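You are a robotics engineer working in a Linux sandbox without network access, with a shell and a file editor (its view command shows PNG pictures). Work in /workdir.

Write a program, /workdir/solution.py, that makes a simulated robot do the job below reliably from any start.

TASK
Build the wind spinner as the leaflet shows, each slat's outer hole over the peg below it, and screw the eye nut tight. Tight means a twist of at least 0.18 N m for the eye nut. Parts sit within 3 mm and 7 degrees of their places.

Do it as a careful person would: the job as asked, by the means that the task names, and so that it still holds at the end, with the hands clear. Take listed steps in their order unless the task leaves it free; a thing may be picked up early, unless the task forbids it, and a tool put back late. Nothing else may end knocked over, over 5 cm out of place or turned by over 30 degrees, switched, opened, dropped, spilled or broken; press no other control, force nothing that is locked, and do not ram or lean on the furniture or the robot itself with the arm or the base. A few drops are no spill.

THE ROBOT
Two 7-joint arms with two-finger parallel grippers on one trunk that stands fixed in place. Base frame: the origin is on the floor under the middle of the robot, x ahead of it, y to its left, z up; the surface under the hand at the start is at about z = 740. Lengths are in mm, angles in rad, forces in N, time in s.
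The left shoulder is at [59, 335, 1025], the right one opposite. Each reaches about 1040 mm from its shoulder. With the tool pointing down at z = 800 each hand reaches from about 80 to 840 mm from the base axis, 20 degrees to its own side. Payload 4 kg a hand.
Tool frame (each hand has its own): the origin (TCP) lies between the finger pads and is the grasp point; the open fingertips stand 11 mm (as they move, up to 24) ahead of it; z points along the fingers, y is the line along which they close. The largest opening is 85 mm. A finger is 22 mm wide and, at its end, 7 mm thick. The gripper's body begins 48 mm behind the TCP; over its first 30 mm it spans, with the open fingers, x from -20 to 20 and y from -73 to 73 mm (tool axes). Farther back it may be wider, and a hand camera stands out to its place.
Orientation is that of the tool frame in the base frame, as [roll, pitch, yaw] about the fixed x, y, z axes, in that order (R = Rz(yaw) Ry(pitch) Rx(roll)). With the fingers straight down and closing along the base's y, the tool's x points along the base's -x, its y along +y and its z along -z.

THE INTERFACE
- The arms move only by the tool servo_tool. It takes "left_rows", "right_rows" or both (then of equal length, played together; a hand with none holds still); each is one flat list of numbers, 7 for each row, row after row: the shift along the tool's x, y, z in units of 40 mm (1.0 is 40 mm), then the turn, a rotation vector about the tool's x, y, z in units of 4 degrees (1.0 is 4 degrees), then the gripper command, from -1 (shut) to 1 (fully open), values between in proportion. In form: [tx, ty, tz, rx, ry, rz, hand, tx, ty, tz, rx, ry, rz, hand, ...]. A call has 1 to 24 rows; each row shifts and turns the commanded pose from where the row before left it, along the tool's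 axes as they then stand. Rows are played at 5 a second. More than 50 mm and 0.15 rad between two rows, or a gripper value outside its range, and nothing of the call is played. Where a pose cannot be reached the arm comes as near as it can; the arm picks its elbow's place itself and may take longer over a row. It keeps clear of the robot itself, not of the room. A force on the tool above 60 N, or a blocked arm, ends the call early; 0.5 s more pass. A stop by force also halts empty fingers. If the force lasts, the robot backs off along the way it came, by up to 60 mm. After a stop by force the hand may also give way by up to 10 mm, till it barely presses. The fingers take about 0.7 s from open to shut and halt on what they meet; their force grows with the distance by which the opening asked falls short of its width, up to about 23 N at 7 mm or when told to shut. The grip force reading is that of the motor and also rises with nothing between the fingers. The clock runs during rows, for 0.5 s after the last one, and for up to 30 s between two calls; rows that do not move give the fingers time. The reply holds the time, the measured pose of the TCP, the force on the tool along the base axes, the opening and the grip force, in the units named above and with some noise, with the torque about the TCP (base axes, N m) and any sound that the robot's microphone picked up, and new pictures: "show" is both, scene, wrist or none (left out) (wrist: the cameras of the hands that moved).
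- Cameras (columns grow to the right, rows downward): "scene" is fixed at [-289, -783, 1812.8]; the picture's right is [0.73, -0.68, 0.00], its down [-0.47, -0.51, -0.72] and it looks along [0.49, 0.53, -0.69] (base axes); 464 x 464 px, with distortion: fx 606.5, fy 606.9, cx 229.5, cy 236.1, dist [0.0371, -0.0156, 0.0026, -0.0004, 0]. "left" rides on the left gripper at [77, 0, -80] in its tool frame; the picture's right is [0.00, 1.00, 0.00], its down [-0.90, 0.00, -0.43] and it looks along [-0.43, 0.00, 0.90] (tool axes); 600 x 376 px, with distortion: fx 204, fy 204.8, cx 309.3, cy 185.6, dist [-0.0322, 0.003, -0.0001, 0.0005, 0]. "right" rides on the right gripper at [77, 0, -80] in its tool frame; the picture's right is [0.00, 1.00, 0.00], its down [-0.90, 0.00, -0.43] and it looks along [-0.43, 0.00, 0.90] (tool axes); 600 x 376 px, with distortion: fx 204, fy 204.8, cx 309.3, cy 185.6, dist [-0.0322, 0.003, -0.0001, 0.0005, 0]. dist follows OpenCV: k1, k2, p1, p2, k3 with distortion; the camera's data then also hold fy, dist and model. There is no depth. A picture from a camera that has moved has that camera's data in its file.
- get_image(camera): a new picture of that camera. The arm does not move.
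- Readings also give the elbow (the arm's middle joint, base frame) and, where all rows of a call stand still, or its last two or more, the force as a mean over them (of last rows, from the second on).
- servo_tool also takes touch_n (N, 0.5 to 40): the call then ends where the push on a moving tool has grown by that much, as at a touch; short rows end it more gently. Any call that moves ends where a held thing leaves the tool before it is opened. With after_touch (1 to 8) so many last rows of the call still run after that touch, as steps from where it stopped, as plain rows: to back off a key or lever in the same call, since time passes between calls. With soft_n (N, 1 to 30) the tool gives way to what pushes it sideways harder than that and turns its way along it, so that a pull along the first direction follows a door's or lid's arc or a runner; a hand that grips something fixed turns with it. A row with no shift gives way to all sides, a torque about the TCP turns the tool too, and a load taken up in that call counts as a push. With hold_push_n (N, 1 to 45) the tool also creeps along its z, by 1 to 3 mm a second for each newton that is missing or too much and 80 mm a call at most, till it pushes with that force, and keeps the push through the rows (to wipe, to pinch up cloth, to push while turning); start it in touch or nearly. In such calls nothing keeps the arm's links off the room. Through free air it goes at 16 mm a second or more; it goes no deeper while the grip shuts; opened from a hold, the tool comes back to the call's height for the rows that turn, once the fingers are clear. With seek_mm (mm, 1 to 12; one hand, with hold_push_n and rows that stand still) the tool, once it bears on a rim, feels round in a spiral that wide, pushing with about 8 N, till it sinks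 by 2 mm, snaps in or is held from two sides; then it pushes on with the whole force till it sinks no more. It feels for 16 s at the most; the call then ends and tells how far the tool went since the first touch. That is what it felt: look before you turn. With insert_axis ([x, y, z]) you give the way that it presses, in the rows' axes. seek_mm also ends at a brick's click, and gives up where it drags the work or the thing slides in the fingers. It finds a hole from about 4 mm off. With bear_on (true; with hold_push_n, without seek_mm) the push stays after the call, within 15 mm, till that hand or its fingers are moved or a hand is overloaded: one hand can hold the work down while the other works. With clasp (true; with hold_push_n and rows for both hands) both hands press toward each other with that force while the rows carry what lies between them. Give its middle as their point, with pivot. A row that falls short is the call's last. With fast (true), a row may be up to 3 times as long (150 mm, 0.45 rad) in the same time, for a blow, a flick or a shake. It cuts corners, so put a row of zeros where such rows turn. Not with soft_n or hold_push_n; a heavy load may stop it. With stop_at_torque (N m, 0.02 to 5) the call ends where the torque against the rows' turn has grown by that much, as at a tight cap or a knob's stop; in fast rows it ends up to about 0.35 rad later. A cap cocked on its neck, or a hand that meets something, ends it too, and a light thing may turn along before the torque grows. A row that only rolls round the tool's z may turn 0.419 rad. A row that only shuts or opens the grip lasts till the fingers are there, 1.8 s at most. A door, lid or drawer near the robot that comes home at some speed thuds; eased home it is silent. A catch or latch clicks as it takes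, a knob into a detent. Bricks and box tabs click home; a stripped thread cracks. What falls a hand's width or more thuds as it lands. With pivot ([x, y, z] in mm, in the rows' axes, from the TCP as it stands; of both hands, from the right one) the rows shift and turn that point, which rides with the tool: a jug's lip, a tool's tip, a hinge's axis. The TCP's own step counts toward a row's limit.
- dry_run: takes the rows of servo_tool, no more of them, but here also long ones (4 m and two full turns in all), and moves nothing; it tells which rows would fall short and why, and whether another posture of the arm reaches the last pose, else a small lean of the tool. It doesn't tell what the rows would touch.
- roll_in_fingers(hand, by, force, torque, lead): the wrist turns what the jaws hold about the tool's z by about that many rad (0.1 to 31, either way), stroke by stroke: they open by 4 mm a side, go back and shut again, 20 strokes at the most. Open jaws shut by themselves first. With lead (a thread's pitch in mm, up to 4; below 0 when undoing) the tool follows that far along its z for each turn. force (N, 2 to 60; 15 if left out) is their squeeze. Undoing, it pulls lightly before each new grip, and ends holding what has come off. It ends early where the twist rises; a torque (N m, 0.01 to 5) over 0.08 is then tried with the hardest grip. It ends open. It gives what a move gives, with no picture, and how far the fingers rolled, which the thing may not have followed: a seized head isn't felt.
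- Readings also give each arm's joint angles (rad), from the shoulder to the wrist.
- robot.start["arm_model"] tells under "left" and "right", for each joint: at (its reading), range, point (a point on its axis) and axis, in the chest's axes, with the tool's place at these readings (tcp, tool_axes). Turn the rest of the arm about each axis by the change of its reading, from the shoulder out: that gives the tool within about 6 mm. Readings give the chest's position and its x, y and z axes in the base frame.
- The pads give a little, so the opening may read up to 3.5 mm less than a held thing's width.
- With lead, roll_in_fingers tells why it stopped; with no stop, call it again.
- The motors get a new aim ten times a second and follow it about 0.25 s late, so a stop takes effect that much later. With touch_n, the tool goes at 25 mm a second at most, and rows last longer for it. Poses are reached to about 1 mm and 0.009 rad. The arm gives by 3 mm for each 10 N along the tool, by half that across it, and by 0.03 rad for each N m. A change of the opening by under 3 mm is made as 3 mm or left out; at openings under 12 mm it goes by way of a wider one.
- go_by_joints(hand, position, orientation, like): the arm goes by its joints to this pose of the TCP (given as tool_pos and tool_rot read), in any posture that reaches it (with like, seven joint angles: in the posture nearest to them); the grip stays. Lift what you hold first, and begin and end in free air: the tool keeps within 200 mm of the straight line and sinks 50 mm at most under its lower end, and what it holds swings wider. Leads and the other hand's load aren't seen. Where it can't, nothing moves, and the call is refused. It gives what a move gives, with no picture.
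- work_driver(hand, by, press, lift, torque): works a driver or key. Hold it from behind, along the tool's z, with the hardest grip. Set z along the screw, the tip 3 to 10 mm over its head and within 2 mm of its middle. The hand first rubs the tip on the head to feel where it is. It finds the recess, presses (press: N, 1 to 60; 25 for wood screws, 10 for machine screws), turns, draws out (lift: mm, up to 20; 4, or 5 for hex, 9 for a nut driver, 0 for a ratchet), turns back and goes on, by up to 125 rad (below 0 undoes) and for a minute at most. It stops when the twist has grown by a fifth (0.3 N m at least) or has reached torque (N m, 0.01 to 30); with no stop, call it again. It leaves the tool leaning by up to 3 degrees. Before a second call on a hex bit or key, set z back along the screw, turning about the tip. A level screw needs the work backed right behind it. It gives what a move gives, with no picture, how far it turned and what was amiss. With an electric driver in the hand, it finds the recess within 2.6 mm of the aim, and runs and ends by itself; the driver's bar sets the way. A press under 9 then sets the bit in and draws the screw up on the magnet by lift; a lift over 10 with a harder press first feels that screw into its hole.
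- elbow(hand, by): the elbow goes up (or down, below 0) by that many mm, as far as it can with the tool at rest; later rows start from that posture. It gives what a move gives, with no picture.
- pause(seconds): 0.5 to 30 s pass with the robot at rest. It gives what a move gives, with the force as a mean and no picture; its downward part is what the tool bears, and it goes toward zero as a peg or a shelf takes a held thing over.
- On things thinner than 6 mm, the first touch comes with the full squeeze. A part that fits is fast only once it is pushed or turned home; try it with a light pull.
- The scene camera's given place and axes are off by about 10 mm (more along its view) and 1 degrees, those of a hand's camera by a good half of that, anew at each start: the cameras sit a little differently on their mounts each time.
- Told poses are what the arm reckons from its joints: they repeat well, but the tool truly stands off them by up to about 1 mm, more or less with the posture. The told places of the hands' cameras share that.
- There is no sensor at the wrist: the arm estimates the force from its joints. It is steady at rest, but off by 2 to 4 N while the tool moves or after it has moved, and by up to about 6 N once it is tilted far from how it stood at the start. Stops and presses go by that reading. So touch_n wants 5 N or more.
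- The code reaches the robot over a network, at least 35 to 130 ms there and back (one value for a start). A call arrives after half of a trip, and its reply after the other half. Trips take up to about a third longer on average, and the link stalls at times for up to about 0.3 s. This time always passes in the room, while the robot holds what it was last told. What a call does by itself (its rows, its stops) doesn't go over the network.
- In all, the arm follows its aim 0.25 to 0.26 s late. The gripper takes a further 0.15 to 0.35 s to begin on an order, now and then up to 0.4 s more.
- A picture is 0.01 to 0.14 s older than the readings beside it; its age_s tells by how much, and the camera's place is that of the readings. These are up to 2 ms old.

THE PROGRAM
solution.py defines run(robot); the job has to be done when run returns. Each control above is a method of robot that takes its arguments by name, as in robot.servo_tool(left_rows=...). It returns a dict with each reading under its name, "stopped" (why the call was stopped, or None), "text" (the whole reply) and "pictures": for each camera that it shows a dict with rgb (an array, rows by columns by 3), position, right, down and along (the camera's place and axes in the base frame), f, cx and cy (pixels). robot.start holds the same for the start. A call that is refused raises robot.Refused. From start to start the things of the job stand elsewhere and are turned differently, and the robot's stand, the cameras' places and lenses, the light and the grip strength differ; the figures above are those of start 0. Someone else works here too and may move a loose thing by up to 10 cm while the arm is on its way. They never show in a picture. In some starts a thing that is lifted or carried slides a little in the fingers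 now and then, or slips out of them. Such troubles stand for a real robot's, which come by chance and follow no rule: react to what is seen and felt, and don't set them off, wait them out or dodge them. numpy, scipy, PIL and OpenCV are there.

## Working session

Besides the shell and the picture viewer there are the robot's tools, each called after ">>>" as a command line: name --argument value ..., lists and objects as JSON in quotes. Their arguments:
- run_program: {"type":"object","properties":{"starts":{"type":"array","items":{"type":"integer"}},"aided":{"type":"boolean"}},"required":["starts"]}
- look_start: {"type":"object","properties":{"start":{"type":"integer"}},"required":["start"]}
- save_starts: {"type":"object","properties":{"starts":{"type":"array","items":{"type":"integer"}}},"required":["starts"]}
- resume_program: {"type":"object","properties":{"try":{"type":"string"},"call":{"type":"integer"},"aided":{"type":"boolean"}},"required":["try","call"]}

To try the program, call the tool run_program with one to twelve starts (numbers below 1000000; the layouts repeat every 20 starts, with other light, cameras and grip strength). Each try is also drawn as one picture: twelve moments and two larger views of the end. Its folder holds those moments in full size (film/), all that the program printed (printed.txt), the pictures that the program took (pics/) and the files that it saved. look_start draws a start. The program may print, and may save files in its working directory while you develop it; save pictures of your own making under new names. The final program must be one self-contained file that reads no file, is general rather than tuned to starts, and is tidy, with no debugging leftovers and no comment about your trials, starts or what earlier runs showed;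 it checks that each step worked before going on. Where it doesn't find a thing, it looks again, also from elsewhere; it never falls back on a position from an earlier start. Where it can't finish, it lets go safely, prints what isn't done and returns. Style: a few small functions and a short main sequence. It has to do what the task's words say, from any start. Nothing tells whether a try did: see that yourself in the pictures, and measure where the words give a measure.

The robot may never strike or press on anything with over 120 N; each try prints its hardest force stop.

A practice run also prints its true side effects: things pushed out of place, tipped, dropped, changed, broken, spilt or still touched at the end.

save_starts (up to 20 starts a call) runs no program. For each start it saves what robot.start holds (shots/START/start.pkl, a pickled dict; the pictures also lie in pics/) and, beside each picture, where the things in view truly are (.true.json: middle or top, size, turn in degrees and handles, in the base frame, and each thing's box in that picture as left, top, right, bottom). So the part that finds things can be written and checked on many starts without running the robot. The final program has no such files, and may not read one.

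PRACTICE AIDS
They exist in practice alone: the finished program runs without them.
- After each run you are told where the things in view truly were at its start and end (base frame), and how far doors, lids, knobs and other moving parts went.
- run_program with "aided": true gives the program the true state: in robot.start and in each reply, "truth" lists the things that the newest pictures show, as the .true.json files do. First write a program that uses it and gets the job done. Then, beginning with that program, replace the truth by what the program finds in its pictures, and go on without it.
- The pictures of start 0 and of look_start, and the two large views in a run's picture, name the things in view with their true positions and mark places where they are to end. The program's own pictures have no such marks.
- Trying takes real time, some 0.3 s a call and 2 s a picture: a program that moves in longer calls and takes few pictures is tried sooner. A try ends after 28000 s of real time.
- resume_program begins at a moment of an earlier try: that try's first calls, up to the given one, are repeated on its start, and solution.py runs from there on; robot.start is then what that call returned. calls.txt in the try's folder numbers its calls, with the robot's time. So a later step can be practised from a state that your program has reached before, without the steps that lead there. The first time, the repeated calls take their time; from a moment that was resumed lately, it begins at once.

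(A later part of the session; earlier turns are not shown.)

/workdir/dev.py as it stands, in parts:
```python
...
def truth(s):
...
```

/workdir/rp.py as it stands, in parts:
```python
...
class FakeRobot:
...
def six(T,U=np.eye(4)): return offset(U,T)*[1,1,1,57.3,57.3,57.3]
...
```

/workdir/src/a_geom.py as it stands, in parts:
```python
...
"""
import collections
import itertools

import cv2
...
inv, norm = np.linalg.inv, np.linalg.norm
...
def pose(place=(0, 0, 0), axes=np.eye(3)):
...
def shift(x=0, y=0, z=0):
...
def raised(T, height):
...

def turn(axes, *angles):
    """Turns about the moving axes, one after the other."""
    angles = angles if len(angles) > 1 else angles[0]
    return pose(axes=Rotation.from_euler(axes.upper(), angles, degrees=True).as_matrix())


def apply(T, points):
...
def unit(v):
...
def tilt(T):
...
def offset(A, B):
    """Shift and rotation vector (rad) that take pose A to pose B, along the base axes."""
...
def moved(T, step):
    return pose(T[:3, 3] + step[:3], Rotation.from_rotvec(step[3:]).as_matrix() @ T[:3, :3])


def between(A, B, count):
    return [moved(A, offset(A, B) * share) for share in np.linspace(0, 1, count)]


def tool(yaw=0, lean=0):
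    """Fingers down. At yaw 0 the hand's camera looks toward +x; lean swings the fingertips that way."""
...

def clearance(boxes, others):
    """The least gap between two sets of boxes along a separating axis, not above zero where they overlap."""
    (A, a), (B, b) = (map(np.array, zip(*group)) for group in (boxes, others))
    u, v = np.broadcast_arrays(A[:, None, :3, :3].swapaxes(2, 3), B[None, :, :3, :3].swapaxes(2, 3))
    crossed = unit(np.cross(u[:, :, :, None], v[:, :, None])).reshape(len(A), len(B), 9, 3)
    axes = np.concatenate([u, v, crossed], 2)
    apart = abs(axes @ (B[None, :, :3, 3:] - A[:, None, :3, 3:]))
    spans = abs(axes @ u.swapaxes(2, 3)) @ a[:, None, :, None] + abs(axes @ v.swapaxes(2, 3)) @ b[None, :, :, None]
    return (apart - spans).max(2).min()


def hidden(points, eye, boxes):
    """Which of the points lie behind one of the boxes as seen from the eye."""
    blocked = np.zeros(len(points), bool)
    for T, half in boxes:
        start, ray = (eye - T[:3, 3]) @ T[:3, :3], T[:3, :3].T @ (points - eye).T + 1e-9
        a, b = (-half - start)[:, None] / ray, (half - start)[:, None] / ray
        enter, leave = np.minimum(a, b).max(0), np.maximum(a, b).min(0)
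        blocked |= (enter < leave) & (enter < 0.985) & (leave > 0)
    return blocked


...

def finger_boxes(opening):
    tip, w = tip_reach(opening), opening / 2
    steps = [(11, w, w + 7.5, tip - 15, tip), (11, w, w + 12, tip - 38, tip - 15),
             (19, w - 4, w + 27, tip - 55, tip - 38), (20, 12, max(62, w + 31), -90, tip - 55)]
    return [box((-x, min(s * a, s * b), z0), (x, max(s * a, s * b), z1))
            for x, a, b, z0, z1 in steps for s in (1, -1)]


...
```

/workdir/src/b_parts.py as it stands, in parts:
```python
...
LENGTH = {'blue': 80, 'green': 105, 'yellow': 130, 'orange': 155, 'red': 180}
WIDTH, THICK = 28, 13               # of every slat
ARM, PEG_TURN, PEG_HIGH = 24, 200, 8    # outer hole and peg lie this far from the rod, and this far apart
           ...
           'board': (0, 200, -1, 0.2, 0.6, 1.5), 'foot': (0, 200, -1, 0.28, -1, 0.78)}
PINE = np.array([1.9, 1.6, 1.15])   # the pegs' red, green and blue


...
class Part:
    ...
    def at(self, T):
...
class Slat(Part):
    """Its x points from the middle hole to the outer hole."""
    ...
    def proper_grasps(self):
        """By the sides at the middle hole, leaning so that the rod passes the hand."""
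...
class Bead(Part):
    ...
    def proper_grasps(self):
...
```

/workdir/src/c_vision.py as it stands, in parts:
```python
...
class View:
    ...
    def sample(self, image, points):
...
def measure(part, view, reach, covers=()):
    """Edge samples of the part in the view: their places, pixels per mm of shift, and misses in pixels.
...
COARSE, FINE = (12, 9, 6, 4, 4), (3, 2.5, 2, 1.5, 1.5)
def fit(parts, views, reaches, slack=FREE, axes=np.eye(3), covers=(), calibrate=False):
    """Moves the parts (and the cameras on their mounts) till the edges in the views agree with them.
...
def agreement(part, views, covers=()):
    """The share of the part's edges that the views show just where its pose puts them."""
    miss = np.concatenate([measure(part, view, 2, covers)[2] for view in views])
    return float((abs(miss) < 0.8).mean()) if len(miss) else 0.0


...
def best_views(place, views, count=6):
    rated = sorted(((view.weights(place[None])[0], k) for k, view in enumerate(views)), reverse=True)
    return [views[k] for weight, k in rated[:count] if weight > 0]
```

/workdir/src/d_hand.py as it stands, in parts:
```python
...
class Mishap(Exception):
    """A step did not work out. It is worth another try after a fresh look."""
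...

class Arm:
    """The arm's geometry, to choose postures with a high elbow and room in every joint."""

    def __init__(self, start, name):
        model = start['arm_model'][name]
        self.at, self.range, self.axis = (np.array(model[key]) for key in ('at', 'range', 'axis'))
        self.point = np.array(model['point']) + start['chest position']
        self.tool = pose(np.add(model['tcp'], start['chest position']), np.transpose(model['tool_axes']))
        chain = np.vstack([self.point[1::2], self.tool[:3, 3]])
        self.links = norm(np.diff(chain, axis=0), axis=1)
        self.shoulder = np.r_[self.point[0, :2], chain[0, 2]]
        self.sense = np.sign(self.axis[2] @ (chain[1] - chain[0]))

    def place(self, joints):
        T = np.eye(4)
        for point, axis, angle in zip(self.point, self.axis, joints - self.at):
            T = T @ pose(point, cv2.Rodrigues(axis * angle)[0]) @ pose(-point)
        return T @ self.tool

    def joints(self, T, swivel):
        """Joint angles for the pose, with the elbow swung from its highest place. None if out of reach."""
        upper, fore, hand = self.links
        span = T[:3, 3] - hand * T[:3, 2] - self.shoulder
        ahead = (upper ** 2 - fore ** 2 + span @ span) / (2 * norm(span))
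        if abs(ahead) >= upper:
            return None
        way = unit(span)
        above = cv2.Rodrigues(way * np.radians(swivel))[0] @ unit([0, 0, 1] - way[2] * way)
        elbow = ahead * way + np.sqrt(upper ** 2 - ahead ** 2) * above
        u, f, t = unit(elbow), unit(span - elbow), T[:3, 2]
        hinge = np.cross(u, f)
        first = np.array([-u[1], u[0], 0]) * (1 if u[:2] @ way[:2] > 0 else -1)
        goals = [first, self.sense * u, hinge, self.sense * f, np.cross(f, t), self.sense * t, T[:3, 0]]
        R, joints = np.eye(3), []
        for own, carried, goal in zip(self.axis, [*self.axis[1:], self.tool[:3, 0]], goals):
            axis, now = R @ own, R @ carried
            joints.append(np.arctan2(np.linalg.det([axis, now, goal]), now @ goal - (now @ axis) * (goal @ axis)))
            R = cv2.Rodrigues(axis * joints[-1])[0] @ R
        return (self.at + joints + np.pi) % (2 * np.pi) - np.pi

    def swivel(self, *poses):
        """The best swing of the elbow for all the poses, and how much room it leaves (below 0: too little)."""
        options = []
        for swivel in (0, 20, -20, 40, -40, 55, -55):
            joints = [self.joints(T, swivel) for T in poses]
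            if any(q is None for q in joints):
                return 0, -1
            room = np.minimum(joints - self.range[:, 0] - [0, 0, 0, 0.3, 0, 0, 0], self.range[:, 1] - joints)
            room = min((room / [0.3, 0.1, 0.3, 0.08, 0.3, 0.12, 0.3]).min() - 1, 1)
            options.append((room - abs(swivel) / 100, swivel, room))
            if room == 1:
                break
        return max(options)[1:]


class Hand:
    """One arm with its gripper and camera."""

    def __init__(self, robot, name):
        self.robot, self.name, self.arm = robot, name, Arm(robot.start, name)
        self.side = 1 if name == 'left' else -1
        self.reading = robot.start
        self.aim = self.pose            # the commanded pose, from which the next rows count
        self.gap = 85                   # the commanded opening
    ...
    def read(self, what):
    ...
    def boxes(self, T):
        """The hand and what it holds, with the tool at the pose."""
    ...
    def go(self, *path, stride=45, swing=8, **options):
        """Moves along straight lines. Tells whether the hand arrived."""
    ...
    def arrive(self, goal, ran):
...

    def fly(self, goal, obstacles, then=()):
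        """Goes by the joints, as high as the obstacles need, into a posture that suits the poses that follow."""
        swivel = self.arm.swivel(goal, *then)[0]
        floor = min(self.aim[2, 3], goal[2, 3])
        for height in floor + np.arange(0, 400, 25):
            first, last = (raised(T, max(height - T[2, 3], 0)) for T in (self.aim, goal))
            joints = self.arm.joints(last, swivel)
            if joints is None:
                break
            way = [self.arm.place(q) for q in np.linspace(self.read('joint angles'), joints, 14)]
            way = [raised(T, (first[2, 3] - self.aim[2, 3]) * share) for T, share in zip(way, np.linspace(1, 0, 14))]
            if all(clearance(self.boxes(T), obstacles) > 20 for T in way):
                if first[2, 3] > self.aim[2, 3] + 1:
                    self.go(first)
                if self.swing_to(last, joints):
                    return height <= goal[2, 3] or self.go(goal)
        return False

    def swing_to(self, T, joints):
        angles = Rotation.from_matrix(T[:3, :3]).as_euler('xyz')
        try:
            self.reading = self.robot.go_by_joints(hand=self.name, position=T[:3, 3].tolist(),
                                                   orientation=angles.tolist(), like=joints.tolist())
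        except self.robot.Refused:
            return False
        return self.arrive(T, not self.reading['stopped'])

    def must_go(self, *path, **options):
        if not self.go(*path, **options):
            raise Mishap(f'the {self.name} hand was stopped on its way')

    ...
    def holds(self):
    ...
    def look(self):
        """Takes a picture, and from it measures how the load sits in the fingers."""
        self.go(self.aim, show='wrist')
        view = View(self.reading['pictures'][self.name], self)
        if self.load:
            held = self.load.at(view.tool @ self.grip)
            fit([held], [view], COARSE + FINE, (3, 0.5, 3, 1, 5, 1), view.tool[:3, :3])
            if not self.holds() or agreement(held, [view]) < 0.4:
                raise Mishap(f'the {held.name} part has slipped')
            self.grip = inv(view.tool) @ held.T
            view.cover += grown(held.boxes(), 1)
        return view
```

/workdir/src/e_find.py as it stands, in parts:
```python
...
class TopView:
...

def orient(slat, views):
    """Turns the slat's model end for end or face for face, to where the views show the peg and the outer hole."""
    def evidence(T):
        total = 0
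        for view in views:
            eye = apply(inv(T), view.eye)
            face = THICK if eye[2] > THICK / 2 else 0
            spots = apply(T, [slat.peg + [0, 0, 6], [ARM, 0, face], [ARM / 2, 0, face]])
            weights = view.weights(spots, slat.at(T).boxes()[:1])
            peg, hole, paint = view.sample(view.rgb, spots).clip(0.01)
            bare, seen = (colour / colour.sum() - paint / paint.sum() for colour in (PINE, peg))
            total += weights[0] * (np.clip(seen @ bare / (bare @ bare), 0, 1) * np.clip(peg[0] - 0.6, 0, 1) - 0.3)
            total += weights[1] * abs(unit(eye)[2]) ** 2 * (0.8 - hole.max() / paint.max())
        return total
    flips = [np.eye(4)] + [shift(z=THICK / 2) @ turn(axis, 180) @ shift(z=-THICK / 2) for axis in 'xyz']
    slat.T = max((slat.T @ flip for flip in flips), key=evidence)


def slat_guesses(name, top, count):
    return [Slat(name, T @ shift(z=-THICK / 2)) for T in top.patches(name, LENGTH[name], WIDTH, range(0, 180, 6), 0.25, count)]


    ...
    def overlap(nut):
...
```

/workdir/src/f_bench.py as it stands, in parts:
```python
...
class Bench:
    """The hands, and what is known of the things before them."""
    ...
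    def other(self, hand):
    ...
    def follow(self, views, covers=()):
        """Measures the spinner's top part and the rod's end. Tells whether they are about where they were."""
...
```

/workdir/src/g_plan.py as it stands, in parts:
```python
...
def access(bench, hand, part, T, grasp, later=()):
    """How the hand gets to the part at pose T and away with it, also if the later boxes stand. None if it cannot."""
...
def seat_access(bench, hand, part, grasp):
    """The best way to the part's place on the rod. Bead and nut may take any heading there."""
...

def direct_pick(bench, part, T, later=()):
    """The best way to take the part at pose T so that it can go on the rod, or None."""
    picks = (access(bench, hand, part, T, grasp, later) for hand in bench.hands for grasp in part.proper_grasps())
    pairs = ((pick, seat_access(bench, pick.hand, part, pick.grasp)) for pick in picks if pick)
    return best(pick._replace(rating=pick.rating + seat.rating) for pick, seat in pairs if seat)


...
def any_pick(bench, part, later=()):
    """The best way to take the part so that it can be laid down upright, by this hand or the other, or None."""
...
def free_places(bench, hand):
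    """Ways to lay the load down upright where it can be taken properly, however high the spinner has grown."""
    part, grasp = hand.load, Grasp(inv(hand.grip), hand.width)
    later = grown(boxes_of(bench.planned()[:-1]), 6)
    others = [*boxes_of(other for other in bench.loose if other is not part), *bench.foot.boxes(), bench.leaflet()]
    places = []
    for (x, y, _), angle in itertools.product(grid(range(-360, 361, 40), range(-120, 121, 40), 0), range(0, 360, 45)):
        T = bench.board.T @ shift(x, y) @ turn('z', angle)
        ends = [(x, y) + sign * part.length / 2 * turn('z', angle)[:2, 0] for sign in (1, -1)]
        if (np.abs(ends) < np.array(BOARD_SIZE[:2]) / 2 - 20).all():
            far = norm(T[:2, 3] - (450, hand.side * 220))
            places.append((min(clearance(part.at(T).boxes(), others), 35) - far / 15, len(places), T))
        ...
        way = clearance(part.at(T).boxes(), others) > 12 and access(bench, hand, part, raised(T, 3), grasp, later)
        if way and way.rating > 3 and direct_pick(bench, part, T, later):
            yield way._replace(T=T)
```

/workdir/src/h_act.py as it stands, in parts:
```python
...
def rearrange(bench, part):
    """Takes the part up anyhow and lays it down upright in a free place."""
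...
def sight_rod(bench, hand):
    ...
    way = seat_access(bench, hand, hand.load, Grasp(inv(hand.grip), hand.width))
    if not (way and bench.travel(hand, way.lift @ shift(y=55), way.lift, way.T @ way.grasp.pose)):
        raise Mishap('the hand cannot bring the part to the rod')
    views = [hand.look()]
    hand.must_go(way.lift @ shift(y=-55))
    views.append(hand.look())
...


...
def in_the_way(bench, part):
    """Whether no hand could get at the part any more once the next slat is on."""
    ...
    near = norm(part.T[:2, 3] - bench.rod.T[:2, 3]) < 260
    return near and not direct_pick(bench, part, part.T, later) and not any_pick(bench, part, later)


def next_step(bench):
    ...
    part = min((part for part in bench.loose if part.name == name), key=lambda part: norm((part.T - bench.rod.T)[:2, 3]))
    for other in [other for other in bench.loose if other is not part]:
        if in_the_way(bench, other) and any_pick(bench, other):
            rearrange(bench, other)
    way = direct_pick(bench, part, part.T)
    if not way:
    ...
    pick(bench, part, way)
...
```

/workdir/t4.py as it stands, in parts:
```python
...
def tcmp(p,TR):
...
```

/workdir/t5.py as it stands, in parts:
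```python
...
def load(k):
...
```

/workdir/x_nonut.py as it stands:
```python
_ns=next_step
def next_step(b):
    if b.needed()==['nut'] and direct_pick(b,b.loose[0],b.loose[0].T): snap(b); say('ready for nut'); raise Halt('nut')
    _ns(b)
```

View /workdir/my/z.png

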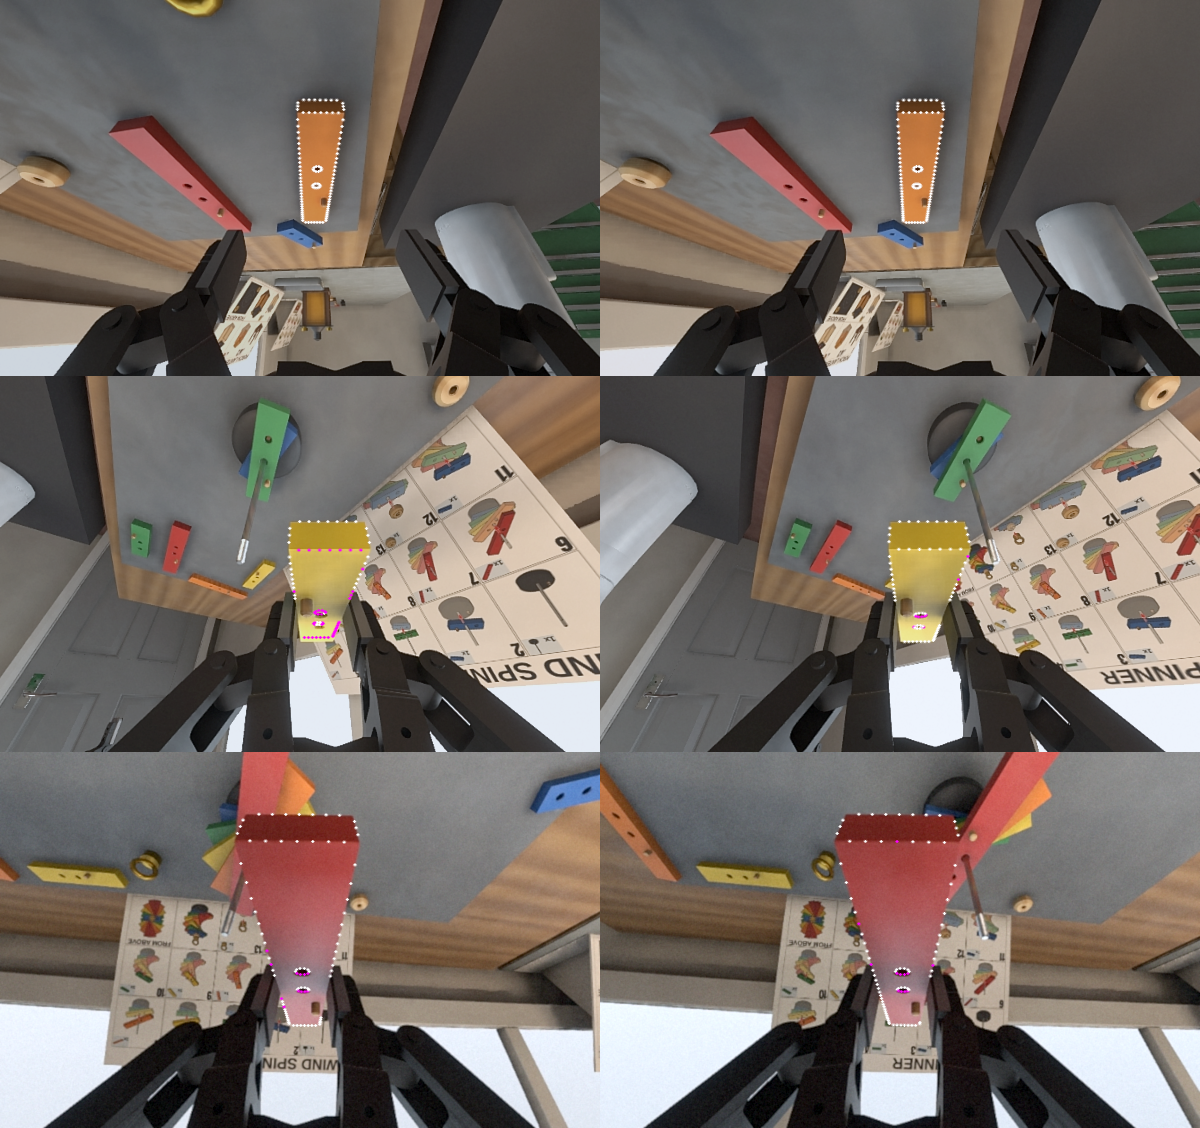

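```bash
cd /workdir && python - <<'E'
p='src/a_geom.py'; s=open(p).read()
s=s.replace("import collections\n","import collections\nimport functools\n")
a=s.index("def clearance("); b=s.index("def hidden(")
s=s[:a]+'''def clearance(boxes, others):
    """The least gap between two sets of boxes along a separating axis, up to 40; not above zero where they overlap."""
    (A, a), (B, b) = (map(np.array, zip(*group)) for group in (boxes, others))
    u, v, apart = A[:, :3, :3].swapaxes(1, 2), B[:, :3, :3].swapaxes(1, 2), B[:, :3, 3] - A[:, None, :3, 3]
    i, j = np.nonzero((abs(apart) - a[:, None] @ abs(u) - (b[:, None] @ abs(v))[:, 0]).max(2) < 40)
    u, v = u[i], v[j]
    axes = np.hstack([u, v, unit(np.cross(u[:, :, None], v[:, None])).reshape(-1, 9, 3)]).swapaxes(1, 2)
    gaps = abs(apart[i, j, None] @ axes) - a[i, None] @ abs(u @ axes) - b[j, None] @ abs(v @ axes)
    return gaps.max((1, 2)).min(initial=40)


'''+s[b:]
s=s.replace("def finger_boxes(","@functools.cache\ndef finger_boxes(")
s=s.replace('''    return [moved(A, offset(A, B) * share) for share in np.linspace(0, 1, count)]''','''    return [moved(A, step) for step in np.linspace(0, offset(A, B), count)]''')
s=s.replace('''def turn(axes, *angles):
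    """Turns about the moving axes, one after the other."""
    angles = angles if len(angles) > 1 else angles[0]
    return pose(axes=Rotation.from_euler(axes.upper(), angles, degrees=True).as_matrix())
''','''def rotation(vector):
    return cv2.Rodrigues(np.array(vector, float))[0]


def turn(axes, *angles):
    """Turns about the moving axes, one after the other."""
    turns = [rotation(np.eye(3)['xyz'.index(axis)] * np.radians(angle)) for axis, angle in zip(axes, angles)]
    return pose(axes=functools.reduce(np.matmul, turns))
''')
s=s.replace("Rotation.from_rotvec(step[3:]).as_matrix() @ T[:3, :3]","rotation(step[3:]) @ T[:3, :3]")
open(p,'w').write(s)

p='src/d_hand.py'; s=open(p).read()
a=s.index("class Arm:"); b=s.index("class Hand:")
s=s[:a]+'''class Arm:
    """The arm's geometry, to choose postures with a high elbow and room in every joint."""
    SWIVELS = np.array([0, 20, -20, 40, -40, 55, -55])      # of the elbow, from its highest place
    MARGINS = np.array([0.3, 0.1, 0.3, 0.08, 0.3, 0.12, 0.3])

    def __init__(self, start, name):
        model = start['arm_model'][name]
        self.at, self.range, self.axis = (np.array(model[key]) for key in ('at', 'range', 'axis'))
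        self.range[3, 0] += 0.3     # keeps the elbow bent
        self.point = np.array(model['point']) + start['chest position']
        self.tool = pose(np.add(model['tcp'], start['chest position']), np.transpose(model['tool_axes']))
        chain = np.vstack([self.point[1::2], self.tool[:3, 3]])
        self.links = norm(np.diff(chain, axis=0), axis=1)
        self.shoulder = np.r_[self.point[0, :2], chain[0, 2]]
        self.sense = np.sign(self.axis[2] @ (chain[1] - chain[0]))
        self.zero = self.at - self.twists(*self.axis[1:], self.tool[:3, 0])

    def twists(self, *axes):
        """The angle about each joint's axis from the axis before it to the one after it."""
        axes = np.stack(np.broadcast_arrays([1, 0, 0], self.axis[0], *axes), -2)
        before, own, after = axes[..., :-2, :], axes[..., 1:-1, :], axes[..., 2:, :]
        return np.arctan2((np.cross(before, after) * own).sum(-1), (before * after).sum(-1))

    def place(self, joints):
        T = np.eye(4)
        for point, axis, angle in zip(self.point, self.axis, joints - self.at):
            T = T @ pose(point, rotation(axis * angle)) @ pose(-point)
        return T @ self.tool

    def posture(self, *poses):
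        """The first pose's joint angles in the posture that suits all poses best, and the room that it leaves.

        The room is 1 where it is ample, 0 at the joints' margins, and -1 at their limits or out of reach.
        """
        (upper, fore, hand), T = self.links, np.array(poses)
        span = T[:, :3, 3] - hand * T[:, :3, 2] - self.shoulder
        far = norm(span, axis=1, keepdims=True)
        way, ahead = span / far, (upper ** 2 - fore ** 2 + far ** 2) / (2 * far)
        if abs(ahead).max() >= upper:
            return None, -1
        above, swivel = unit([0, 0, 1] - way[:, 2:] * way), np.radians(self.SWIVELS)[:, None, None]
        aside = np.cos(swivel) * above + np.sin(swivel) * np.cross(way, above)
        elbow = ahead * way + np.sqrt(upper ** 2 - ahead ** 2) * aside
        u, f, t = unit(elbow), unit(span - elbow), T[:, :3, 2]
        first = np.cross([0, 0, 1], u) * np.sign((u * way)[..., :2].sum(-1, keepdims=True))
        s = self.sense
        joints = self.zero + self.twists(first, s * u, np.cross(u, f), s * f, np.cross(f, t), s * t, T[:, :3, 0])
        joints = (joints + np.pi) % (2 * np.pi) - np.pi
        room = np.minimum(joints - self.range[:, 0], self.range[:, 1] - joints) / self.MARGINS - 1
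        room = room.min((1, 2)).clip(max=1)
        choice = np.argmax(room - abs(self.SWIVELS) / 100)
        return joints[choice, 0], room[choice]

    def room(self, *poses):
        return self.posture(*poses)[1]


'''+s[b:]
a=s.index("    def fly("); b=s.index("    def must_go(")
s=s[:a]+'''    def fly(self, goal, obstacles, then=()):
        """Goes by the joints, as high as the obstacles need, into a posture that suits the poses that follow."""
        for height in min(self.aim[2, 3], goal[2, 3]) + np.arange(0, 300, 25):
            first, last = (raised(T, max(height - T[2, 3], 0)) for T in (self.aim, goal))
            joints = self.arm.posture(last, goal, *then)[0]
            if joints is None:
                break
            way = [self.arm.place(q) for q in np.linspace(self.read('joint angles'), joints, 14)]
            way = [raised(T, up) for T, up in zip(way, np.linspace(first[2, 3] - self.aim[2, 3], 0, 14))]
            if clearance([solid for T in way for solid in self.boxes(T)], obstacles) > 20:
                if first[2, 3] > self.aim[2, 3] + 1:
                    self.go(first)
                legs = np.linspace(self.read('joint angles'), joints, 4)[1:3]
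                if (self.swing_to(last, joints)
                        or all(self.swing_to(self.arm.place(q), q) for q in legs) and self.swing_to(last, joints)):
                    return height <= goal[2, 3] or self.go(goal)
        return False

    def swing_to(self, T, joints):
        angles = Rotation.from_matrix(T[:3, :3]).as_euler('xyz')
        try:
            self.reading = self.robot.go_by_joints(hand=self.name, position=T[:3, 3].tolist(),
                                                   orientation=angles.tolist(), like=joints.tolist())
        except self.robot.Refused:
            return False
        return self.arrive(T, not self.reading['stopped'])

'''+s[b:]
s=s.replace('''            held = self.load.at(view.tool @ self.grip)
            fit([held], [view], COARSE + FINE, (3, 0.5, 3, 1, 5, 1), view.tool[:3, :3])
            if not self.holds() or agreement(held, [view]) < 0.4:
                raise Mishap(f'the {held.name} part has slipped')
''','''            held = find_held(self.load.at(view.tool @ self.grip), view)
            if not (held and self.holds()):
                raise Mishap('the part has slipped in the fingers')
''')
open(p,'w').write(s)

p='src/c_vision.py'; s=open(p).read()
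s=s.replace('''    miss = np.concatenate([measure(part, view, 2, covers)[2] for view in views])
''','''    miss = np.concatenate([[]] + [measure(part, view, 2, covers)[2] for view in views])
''')
s=s.replace('''    rated = sorted(((view.weights(place[None])[0], k) for k, view in enumerate(views)), reverse=True)
    return [views[k] for weight, k in rated[:count] if weight > 0]''','''    return sorted(views, key=lambda view: -view.weights(place[None])[0])[:count]''')
open(p,'w').write(s)

p='src/e_find.py'; s=open(p).read()
a=s.index("def orient("); b=s.index("def slat_guesses(")
s=s[:a]+'''def find_held(part, view):
    """Measures a part between the pads, along which it may have slid or swung."""
    best, most = None, 0.45
    for x, z, angle, reaches in [(0, 0, 0, FINE), (0, 0, 0, COARSE + FINE), *SLIDES]:
        guess = part.at(view.tool @ shift(x, 0, z) @ turn('y', angle) @ inv(view.tool) @ part.T)
        fit([guess], [view], reaches, (3, 0.5, 3, 1, 5, 1), view.tool[:3, :3])
        score = agreement(guess, [view])
        if score > most:
            best, most = guess, score + 0.03
        if score > 0.8:
            break
    return best


SLIDES = [(x, z, angle, COARSE[2:] + FINE) for x, z, angle in
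          [(5, 0, 0), (-5, 0, 0), (0, 5, 0), (0, -5, 0), (0, 0, 8), (0, 0, -8), (10, 0, 0), (-10, 0, 0)]]


def orient(slat, views):
    """Turns the slat's model end for end or face for face, to where the views show the peg and the outer hole."""
    def evidence(T):
        total = 0.5 * (tilt(T) < 8)     # a slat seldom lies flat with its peg down
        for view in views:
            eye = apply(inv(T), view.eye)
            face = THICK if eye[2] > THICK / 2 else 0
            spots = apply(T, [slat.peg + [0, 0, 4], [ARM, 0, face], [-ARM / 2, 4, face], [ARM / 2, 0, face]])
            weights = view.weights(spots, slat.at(T).boxes()[:1])
            peg, hole, *paint = view.sample(view.rgb, spots).clip(0.01)
            total += weights[0] * (min(norm(peg - paint[0]) / norm(paint[0]) / 0.25, 1) - 0.4)
            total += weights[1] * abs(unit(eye)[2]) ** 2 * (0.8 - hole.max() / paint[1].max())
        return total
    flips = [np.eye(4)] + [shift(z=THICK / 2) @ turn(axis, 180) @ shift(z=-THICK / 2) for axis in 'xyz']
    slat.ev = [evidence(slat.T @ flip) for flip in flips]
    slat.T = max((slat.T @ flip for flip in flips), key=evidence)


'''+s[b:]
open(p,'w').write(s)
p='src/b_parts.py'; s=open(p).read()
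s=s.replace("PINE = np.array([1.9, 1.6, 1.15])   # the pegs' red, green and blue\n","")
open(p,'w').write(s)
import re
p='src/g_plan.py'; s=open(p).read()
s=re.sub(r"hand\.arm\.swivel\((.*?)\)\[1\]",r"hand.arm.room(\1)",s)
s=s.replace('''def direct_pick(bench, part, T, later=()):
    """The best way to take the part at pose T so that it can go on the rod, or None."""
    picks = (access(bench, hand, part, T, grasp, later) for hand in bench.hands for grasp in part.proper_grasps())
    pairs = ((pick, seat_access(bench, pick.hand, part, pick.grasp)) for pick in picks if pick)
    return best(pick._replace(rating=pick.rating + seat.rating) for pick, seat in pairs if seat)
''','''def direct_picks(bench, part, T, later=()):
    """The ways to take the part at pose T so that it can go on the rod."""
    for hand, grasp in itertools.product(bench.hands, part.proper_grasps()):
        pick = access(bench, hand, part, T, grasp, later)
        seat = pick and seat_access(bench, hand, part, grasp)
        if seat:
            yield pick._replace(rating=pick.rating + seat.rating)
''')
s=s.replace("and direct_pick(bench, part, T, later):","and any(direct_picks(bench, part, T, later)):")
open(p,'w').write(s)
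p='src/h_act.py'; s=open(p).read()
s=s.replace("not direct_pick(bench, part, part.T, later)","not any(direct_picks(bench, part, part.T, later))").replace("way = direct_pick(bench, part, part.T)","way = best(direct_picks(bench, part, part.T))")
s=s.replace("shift(y=55)","shift(y=70)").replace("shift(y=-55)","shift(y=-70)")
s=s.replace('''    for other in [other for other in bench.loose if other is not part]:
        if in_the_way(bench, other) and any_pick(bench, other):
            rearrange(bench, other)
''','''    for other in bench.loose:
        if other is not part and in_the_way(bench, other) and any_pick(bench, other):
            return rearrange(bench, other)
''')
open(p,'w').write(s)
for f in ('t10.py','x_nonut.py'):
    s=open(f).read(); s=re.sub(r"direct_pick\((b,.*?\.T)\)",r"best(direct_picks(\1))",s); open(f,'w').write(s)
E
cat > t8.py <<'E'
from t5 import *
from t4 import tcmp
for k in map(int,sys.argv[1:]):
    hands,V,found=load(k); TR=truth(k)
    S=[Slat(n,T) for n,T in found if n in LENGTH]; out=f'{k} '; m=[]
    for p in S:
        orient(p,best_views(p.T[:3,3],V)); d,dh,dt,tt=tcmp(p,TR); e=sorted(p.ev); m.append((round(e[-1]-e[-2],1),p.name))
        if abs(dh)>10 or abs(dt)>20: out+=f'\n    WRONG {p.name} {dh:.0f} {dt:.0f} {np.array(p.ev)}'
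    print(out,sorted(m)[:2])
E
./par.sh t8.py; OMP_NUM_THREADS=1 python -m cProfile -o my/prof t10.py 0 2 && python -c "
import pstats; pstats.Stats('my/prof').sort_stats('cumtime').print_stats(22)" | cut -c1-130 | tail -26
python - <<'E'
from rp import *
b=Bench(FakeRobot(0))
for h in b.hands: print(h.arm.posture(h.pose),h.read('joint angles'), six(h.arm.place(h.arm.posture(h.pose)[0]),h.pose))
E
```

```text
0  [((0.8), 'orange'), ((1.8), 'orange')]
1  [((1.4), 'blue'), ((1.5), 'yellow')]
2  [((0.6), 'blue'), ((0.6), 'red')]
3  [((0.9), 'blue'), ((1.1), 'red')]
4  [((0.9), 'red'), ((1.3), 'orange')]
5  [((1.4), 'yellow'), ((1.7), 'blue')]
6  [((1.1), 'green'), ((1.3), 'yellow')]
7  [((1.6), 'green'), ((2.1), 'yellow')]
8  [((0.9), 'blue'), ((1.4), 'yellow')]
9  [((1.3), 'orange'), ((1.4), 'yellow')]
10  [((0.8), 'red'), ((1.0), 'blue')]
11  [((1.5), 'blue'), ((1.9), 'yellow')]
12  [((0.6), 'blue'), ((0.7), 'orange')]
13  [((1.6), 'green'), ((1.9), 'yellow')]
14  [((0.9), 'blue'), ((1.5), 'yellow')]
15  [((1.8), 'orange'), ((1.8), 'yellow')]
16 
    WRONG yellow -180 109 [0.36 0.01 0.38 0.33] [((0.0), 'yellow'), ((0.5), 'blue')]
17  [((1.7), 'yellow'), ((1.8), 'green')]
18  [((1.5), 'orange'), ((1.6), 'yellow')]
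19  [((0.2), 'green'), ((1.3), 'orange')]
0: bR30 gL30 yR30 
      early <nut t104 l r4.6 w24 tip[-0. -8.  4.] z[-0.  -0.9  0.3] sp16 -> w6 tip[ 0.  0. 23.] z[-0.  0. -1.] to [ 468. -200.] r5.4> oL30 rL20 rR30 oR20 yR20 
      <<green IMPOSSIBLE>> green-FAIL bL20 bL0 nR0  t 4
2: bR30(10) gR30 yL30 oL30 rR20 rL30 oR30 yR20 gL0 
      <blue t157 l r4.4 w80 tip[ 0.  3. 10.] z[0.  0.6 0.8] sp5 -> w28 tip[20. -0.  8.] z[ 0.5 -0.  -0.9] to [ 445. -228.] r5.3> bR0 bL0 
      <nut t104 l r5.2 w24 tip[-0. -8.  4.] z[-0.  -0.9  0.3] sp16 -> w6 tip[ 0.  0. 23.] z[-0.  0. -1.] to [ 445. -228.] r5.5> nR0  t 5

   ncalls  tottime  percall  cumtime  percall filename:lineno(function)
    381/1    0.022    0.000    9.427    9.427 {built-in method builtins.exec}
        1    0.002    0.002    9.427    9.427 t10.py:1(<module>)
     2518    0.076    0.000    6.415    0.003 <string>:1101(access)
      194    0.007    0.000    3.959    0.020 <string>:1138(direct_picks)
       20    0.010    0.000    3.737    0.187 <string>:1151(any_pick)
2608/1715    0.003    0.000    3.649    0.002 {built-in method builtins.max}
   203/62    0.000    0.000    3.647    0.059 <string>:1127(best)
      132    0.001    0.000    3.450    0.026 <string>:1353(in_the_way)
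      176    0.002    0.000    2.765    0.016 <string>:1131(seat_access)
      681    0.016    0.000    2.684    0.004 <string>:1134(<genexpr>)
        4    0.001    0.000    2.471    0.618 t10.py:4(sim_rearr)
     5617    0.912    0.000    2.406    0.000 <string>:108(clearance)
  281/278    0.000    0.000    2.102    0.008 {built-in method builtins.next}
     4174    0.009    0.000    1.735    0.000 <string>:618(room)
     4174    0.270    0.000    1.726    0.000 <string>:594(posture)
     4279    0.024    0.000    1.529    0.000 <string>:370(boxes_of)
     6004    0.045    0.000    1.342    0.000 <string>:76(between)
    63977    0.319    0.000    1.298    0.000 <string>:36(turn)
    10120    0.180    0.000    1.251    0.000 <string>:99(disc_boxes)
       23    0.016    0.001    1.195    0.052 <string>:1165(meeting)
        6    0.078    0.013    1.132    0.189 <string>:1189(free_places)


(array([-0.36,  0.38, -1.18,  1.4 ,  0.56,  1.49,  2.35]), np.float64(1.0)) [-0.13  0.48 -0.68  1.38  0.3   1.39  2.59] [-23.46  -2.14  88.81   4.53 -12.35   0.06]
(array([-0.63,  0.22, -1.53,  1.52,  0.47,  1.6 ,  2.27]), np.float64(1.0)) [-0.53  0.37 -1.26  1.49  0.35  1.53  2.42] [-36.52  12.9   50.77  -8.27 -11.26   0.  ]
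```

```bash
cd /workdir && ls && wc -l src/*.py && cat src/d_hand.py
```

```text
col.py
dbg.py
dev.py
exp2.py
exp3.py
exp4.py
exp5.py
exp_common.py
geo.py
geo2.py
hd.py
leaf.py
lib0.py
mk.sh
mont.py
mont2.py
my
par.sh
pics
rp.py
runs
shots
solution.py
src
start0
surv
t1.py
t10.py
t11.py
t12.py
t2.py
t3.py
t4.py
t5.py
t6.py
t7.py
t8.py
t9.py
tab.py
vis0.py
x_nonut.py
  159 src/a_geom.py
  216 src/b_parts.py
  177 src/c_vision.py
  188 src/d_hand.py
  197 src/e_find.py
  154 src/f_bench.py
  113 src/g_plan.py
  166 src/h_act.py
   42 src/i_main.py
 1412 total


# ---------------------------------------------------------------- arms and hands

class Mishap(Exception):
    """A step did not work out. It is worth another try after a fresh look."""


class Halt(Exception):
    """The job cannot go on."""


class Arm:
    """The arm's geometry, to choose postures with a high elbow and room in every joint."""
    SWIVELS = np.array([0, 20, -20, 40, -40, 55, -55])      # of the elbow, from its highest place
    MARGINS = np.array([0.3, 0.1, 0.3, 0.08, 0.3, 0.12, 0.3])

    def __init__(self, start, name):
        model = start['arm_model'][name]
        self.at, self.range, self.axis = (np.array(model[key]) for key in ('at', 'range', 'axis'))
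        self.range[3, 0] += 0.3     # keeps the elbow bent
        self.point = np.array(model['point']) + start['chest position']
        self.tool = pose(np.add(model['tcp'], start['chest position']), np.transpose(model['tool_axes']))
        chain = np.vstack([self.point[1::2], self.tool[:3, 3]])
        self.links = norm(np.diff(chain, axis=0), axis=1)
        self.shoulder = np.r_[self.point[0, :2], chain[0, 2]]
        self.sense = np.sign(self.axis[2] @ (chain[1] - chain[0]))
        self.zero = self.at - self.twists(*self.axis[1:], self.tool[:3, 0])

    def twists(self, *axes):
        """The angle about each joint's axis from the axis before it to the one after it."""
        axes = np.stack(np.broadcast_arrays([1, 0, 0], self.axis[0], *axes), -2)
        before, own, after = axes[..., :-2, :], axes[..., 1:-1, :], axes[..., 2:, :]
        return np.arctan2((np.cross(before, after) * own).sum(-1), (before * after).sum(-1))

    def place(self, joints):
        T = np.eye(4)
        for point, axis, angle in zip(self.point, self.axis, joints - self.at):
            T = T @ pose(point, rotation(axis * angle)) @ pose(-point)
        return T @ self.tool

    def posture(self, *poses):
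        """The first pose's joint angles in the posture that suits all poses best, and the room that it leaves.

        The room is 1 where it is ample, 0 at the joints' margins, and -1 at their limits or out of reach.
        """
        (upper, fore, hand), T = self.links, np.array(poses)
        span = T[:, :3, 3] - hand * T[:, :3, 2] - self.shoulder
        far = norm(span, axis=1, keepdims=True)
        way, ahead = span / far, (upper ** 2 - fore ** 2 + far ** 2) / (2 * far)
        if abs(ahead).max() >= upper:
            return None, -1
        above, swivel = unit([0, 0, 1] - way[:, 2:] * way), np.radians(self.SWIVELS)[:, None, None]
        aside = np.cos(swivel) * above + np.sin(swivel) * np.cross(way, above)
        elbow = ahead * way + np.sqrt(upper ** 2 - ahead ** 2) * aside
        u, f, t = unit(elbow), unit(span - elbow), T[:, :3, 2]
        first = np.cross([0, 0, 1], u) * np.sign((u * way)[..., :2].sum(-1, keepdims=True))
        s = self.sense
        joints = self.zero + self.twists(first, s * u, np.cross(u, f), s * f, np.cross(f, t), s * t, T[:, :3, 0])
        joints = (joints + np.pi) % (2 * np.pi) - np.pi
        room = np.minimum(joints - self.range[:, 0], self.range[:, 1] - joints) / self.MARGINS - 1
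        room = room.min((1, 2)).clip(max=1)
        choice = np.argmax(room - abs(self.SWIVELS) / 100)
        return joints[choice, 0], room[choice]

    def room(self, *poses):
        return self.posture(*poses)[1]


class Hand:
    """One arm with its gripper and camera."""

    def __init__(self, robot, name):
        self.robot, self.name, self.arm = robot, name, Arm(robot.start, name)
        self.side = 1 if name == 'left' else -1
        self.reading = robot.start
        self.aim = self.pose            # the commanded pose, from which the next rows count
        self.gap = 85                   # the commanded opening
        self.mount = np.eye(4)          # where the camera truly sits, seen from where it is told to sit
        self.grey = np.array([95., 95, 95])     # how the board looks to the camera
        self.ground = grid(range(300, 580, 8), range(-330, 330, 8), TABLE_Z + 15)      # points on the board
        self.load = None                # the part in the fingers
        self.grip = self.width = None   # its pose in the tool frame, and its width between the fingers

    def read(self, what):
        return np.array(self.reading[f'{self.name}_{what}'])

    @property
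    def pose(self):
        return pose(self.read('tool_pos'), Rotation.from_euler('xyz', self.read('tool_rot')).as_matrix())

    def boxes(self, T):
        """The hand and what it holds, with the tool at the pose."""
        return hand_boxes(T, float(self.read('opening'))) + (self.load.at(T @ self.grip).boxes() if self.load else [])

    def rows(self, path, stride=45, swing=8):
        """Rows that lead from the commanded pose through the poses of the path."""
        rows, last = [], self.aim
        for goal in path:
            step = offset(last, goal)
            count = int(np.ceil(max(norm(step[:3]) / stride, np.degrees(norm(step[3:])) / swing, 1e-3)))
            for _ in range(count):
                local = step.reshape(2, 3) @ last[:3, :3] / count
                rows.append([*local[0] / 40, *np.degrees(local[1]) / 4, self.gap / 42.5 - 1])
                last = moved(last, step / count)
        return rows

    def play(self, rows, show='none', **options):
        for first in range(0, len(rows), 24):
            flat = [float(x) for row in rows[first:first + 24] for x in row]
            self.reading = self.robot.servo_tool(**{f'{self.name}_rows': flat}, **options,
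                                                 show=show if first + 24 >= len(rows) else 'none')
            if self.reading['stopped']:
                return False
        return True

    def go(self, *path, stride=45, swing=8, **options):
        """Moves along straight lines. Tells whether the hand arrived."""
        return self.arrive(path[-1], self.play(self.rows(path, stride, swing), **options))

    def arrive(self, goal, ran):
        miss = offset(self.pose, goal)
        arrived = ran and norm(miss[:3]) < 4 and norm(miss[3:]) < 0.03
        self.aim = goal if arrived else self.pose
        return arrived

    def fly(self, goal, obstacles, then=()):
        """Goes by the joints, as high as the obstacles need, into a posture that suits the poses that follow."""
        for height in min(self.aim[2, 3], goal[2, 3]) + np.arange(0, 300, 25):
            first, last = (raised(T, max(height - T[2, 3], 0)) for T in (self.aim, goal))
            joints = self.arm.posture(last, goal, *then)[0]
            if joints is None:
                break
            way = [self.arm.place(q) for q in np.linspace(self.read('joint angles'), joints, 14)]
            way = [raised(T, up) for T, up in zip(way, np.linspace(first[2, 3] - self.aim[2, 3], 0, 14))]
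            if clearance([solid for T in way for solid in self.boxes(T)], obstacles) > 20:
                if first[2, 3] > self.aim[2, 3] + 1:
                    self.go(first)
                legs = np.linspace(self.read('joint angles'), joints, 4)[1:3]
                if (self.swing_to(last, joints)
                        or all(self.swing_to(self.arm.place(q), q) for q in legs) and self.swing_to(last, joints)):
                    return height <= goal[2, 3] or self.go(goal)
        return False

    def swing_to(self, T, joints):
        angles = Rotation.from_matrix(T[:3, :3]).as_euler('xyz')
        try:
            self.reading = self.robot.go_by_joints(hand=self.name, position=T[:3, 3].tolist(),
                                                   orientation=angles.tolist(), like=joints.tolist())
        except self.robot.Refused:
            return False
        return self.arrive(T, not self.reading['stopped'])

    def must_go(self, *path, **options):
        if not self.go(*path, **options):
            raise Mishap(f'the {self.name} hand was stopped on its way')

    def set_gap(self, gap):
        self.gap = min(gap, 85)
        self.go(self.aim)
        return float(self.read('opening'))

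    def take(self, part, grasp):
        if not -4.5 < self.set_gap(0) - grasp.width < 3.5:
            self.release(grasp.width + 10)
            raise Mishap(f'the fingers did not close on the {part.name} part')
        self.load, self.grip, self.width = part, inv(grasp.pose), grasp.width

    def release(self, gap):
        self.load = None
        self.set_gap(gap)

    def holds(self):
        if self.load and self.read('opening') < self.width - 5:
            self.load = None
        return bool(self.load)

    def look(self):
        """Takes a picture, and from it measures how the load sits in the fingers."""
        self.go(self.aim, show='wrist')
        view = View(self.reading['pictures'][self.name], self)
        if self.load:
            held = find_held(self.load.at(view.tool @ self.grip), view)
            if not (held and self.holds()):
                raise Mishap('the part has slipped in the fingers')
            self.grip = inv(view.tool) @ held.T
            view.cover += grown(held.boxes(), 1)
        return view
```

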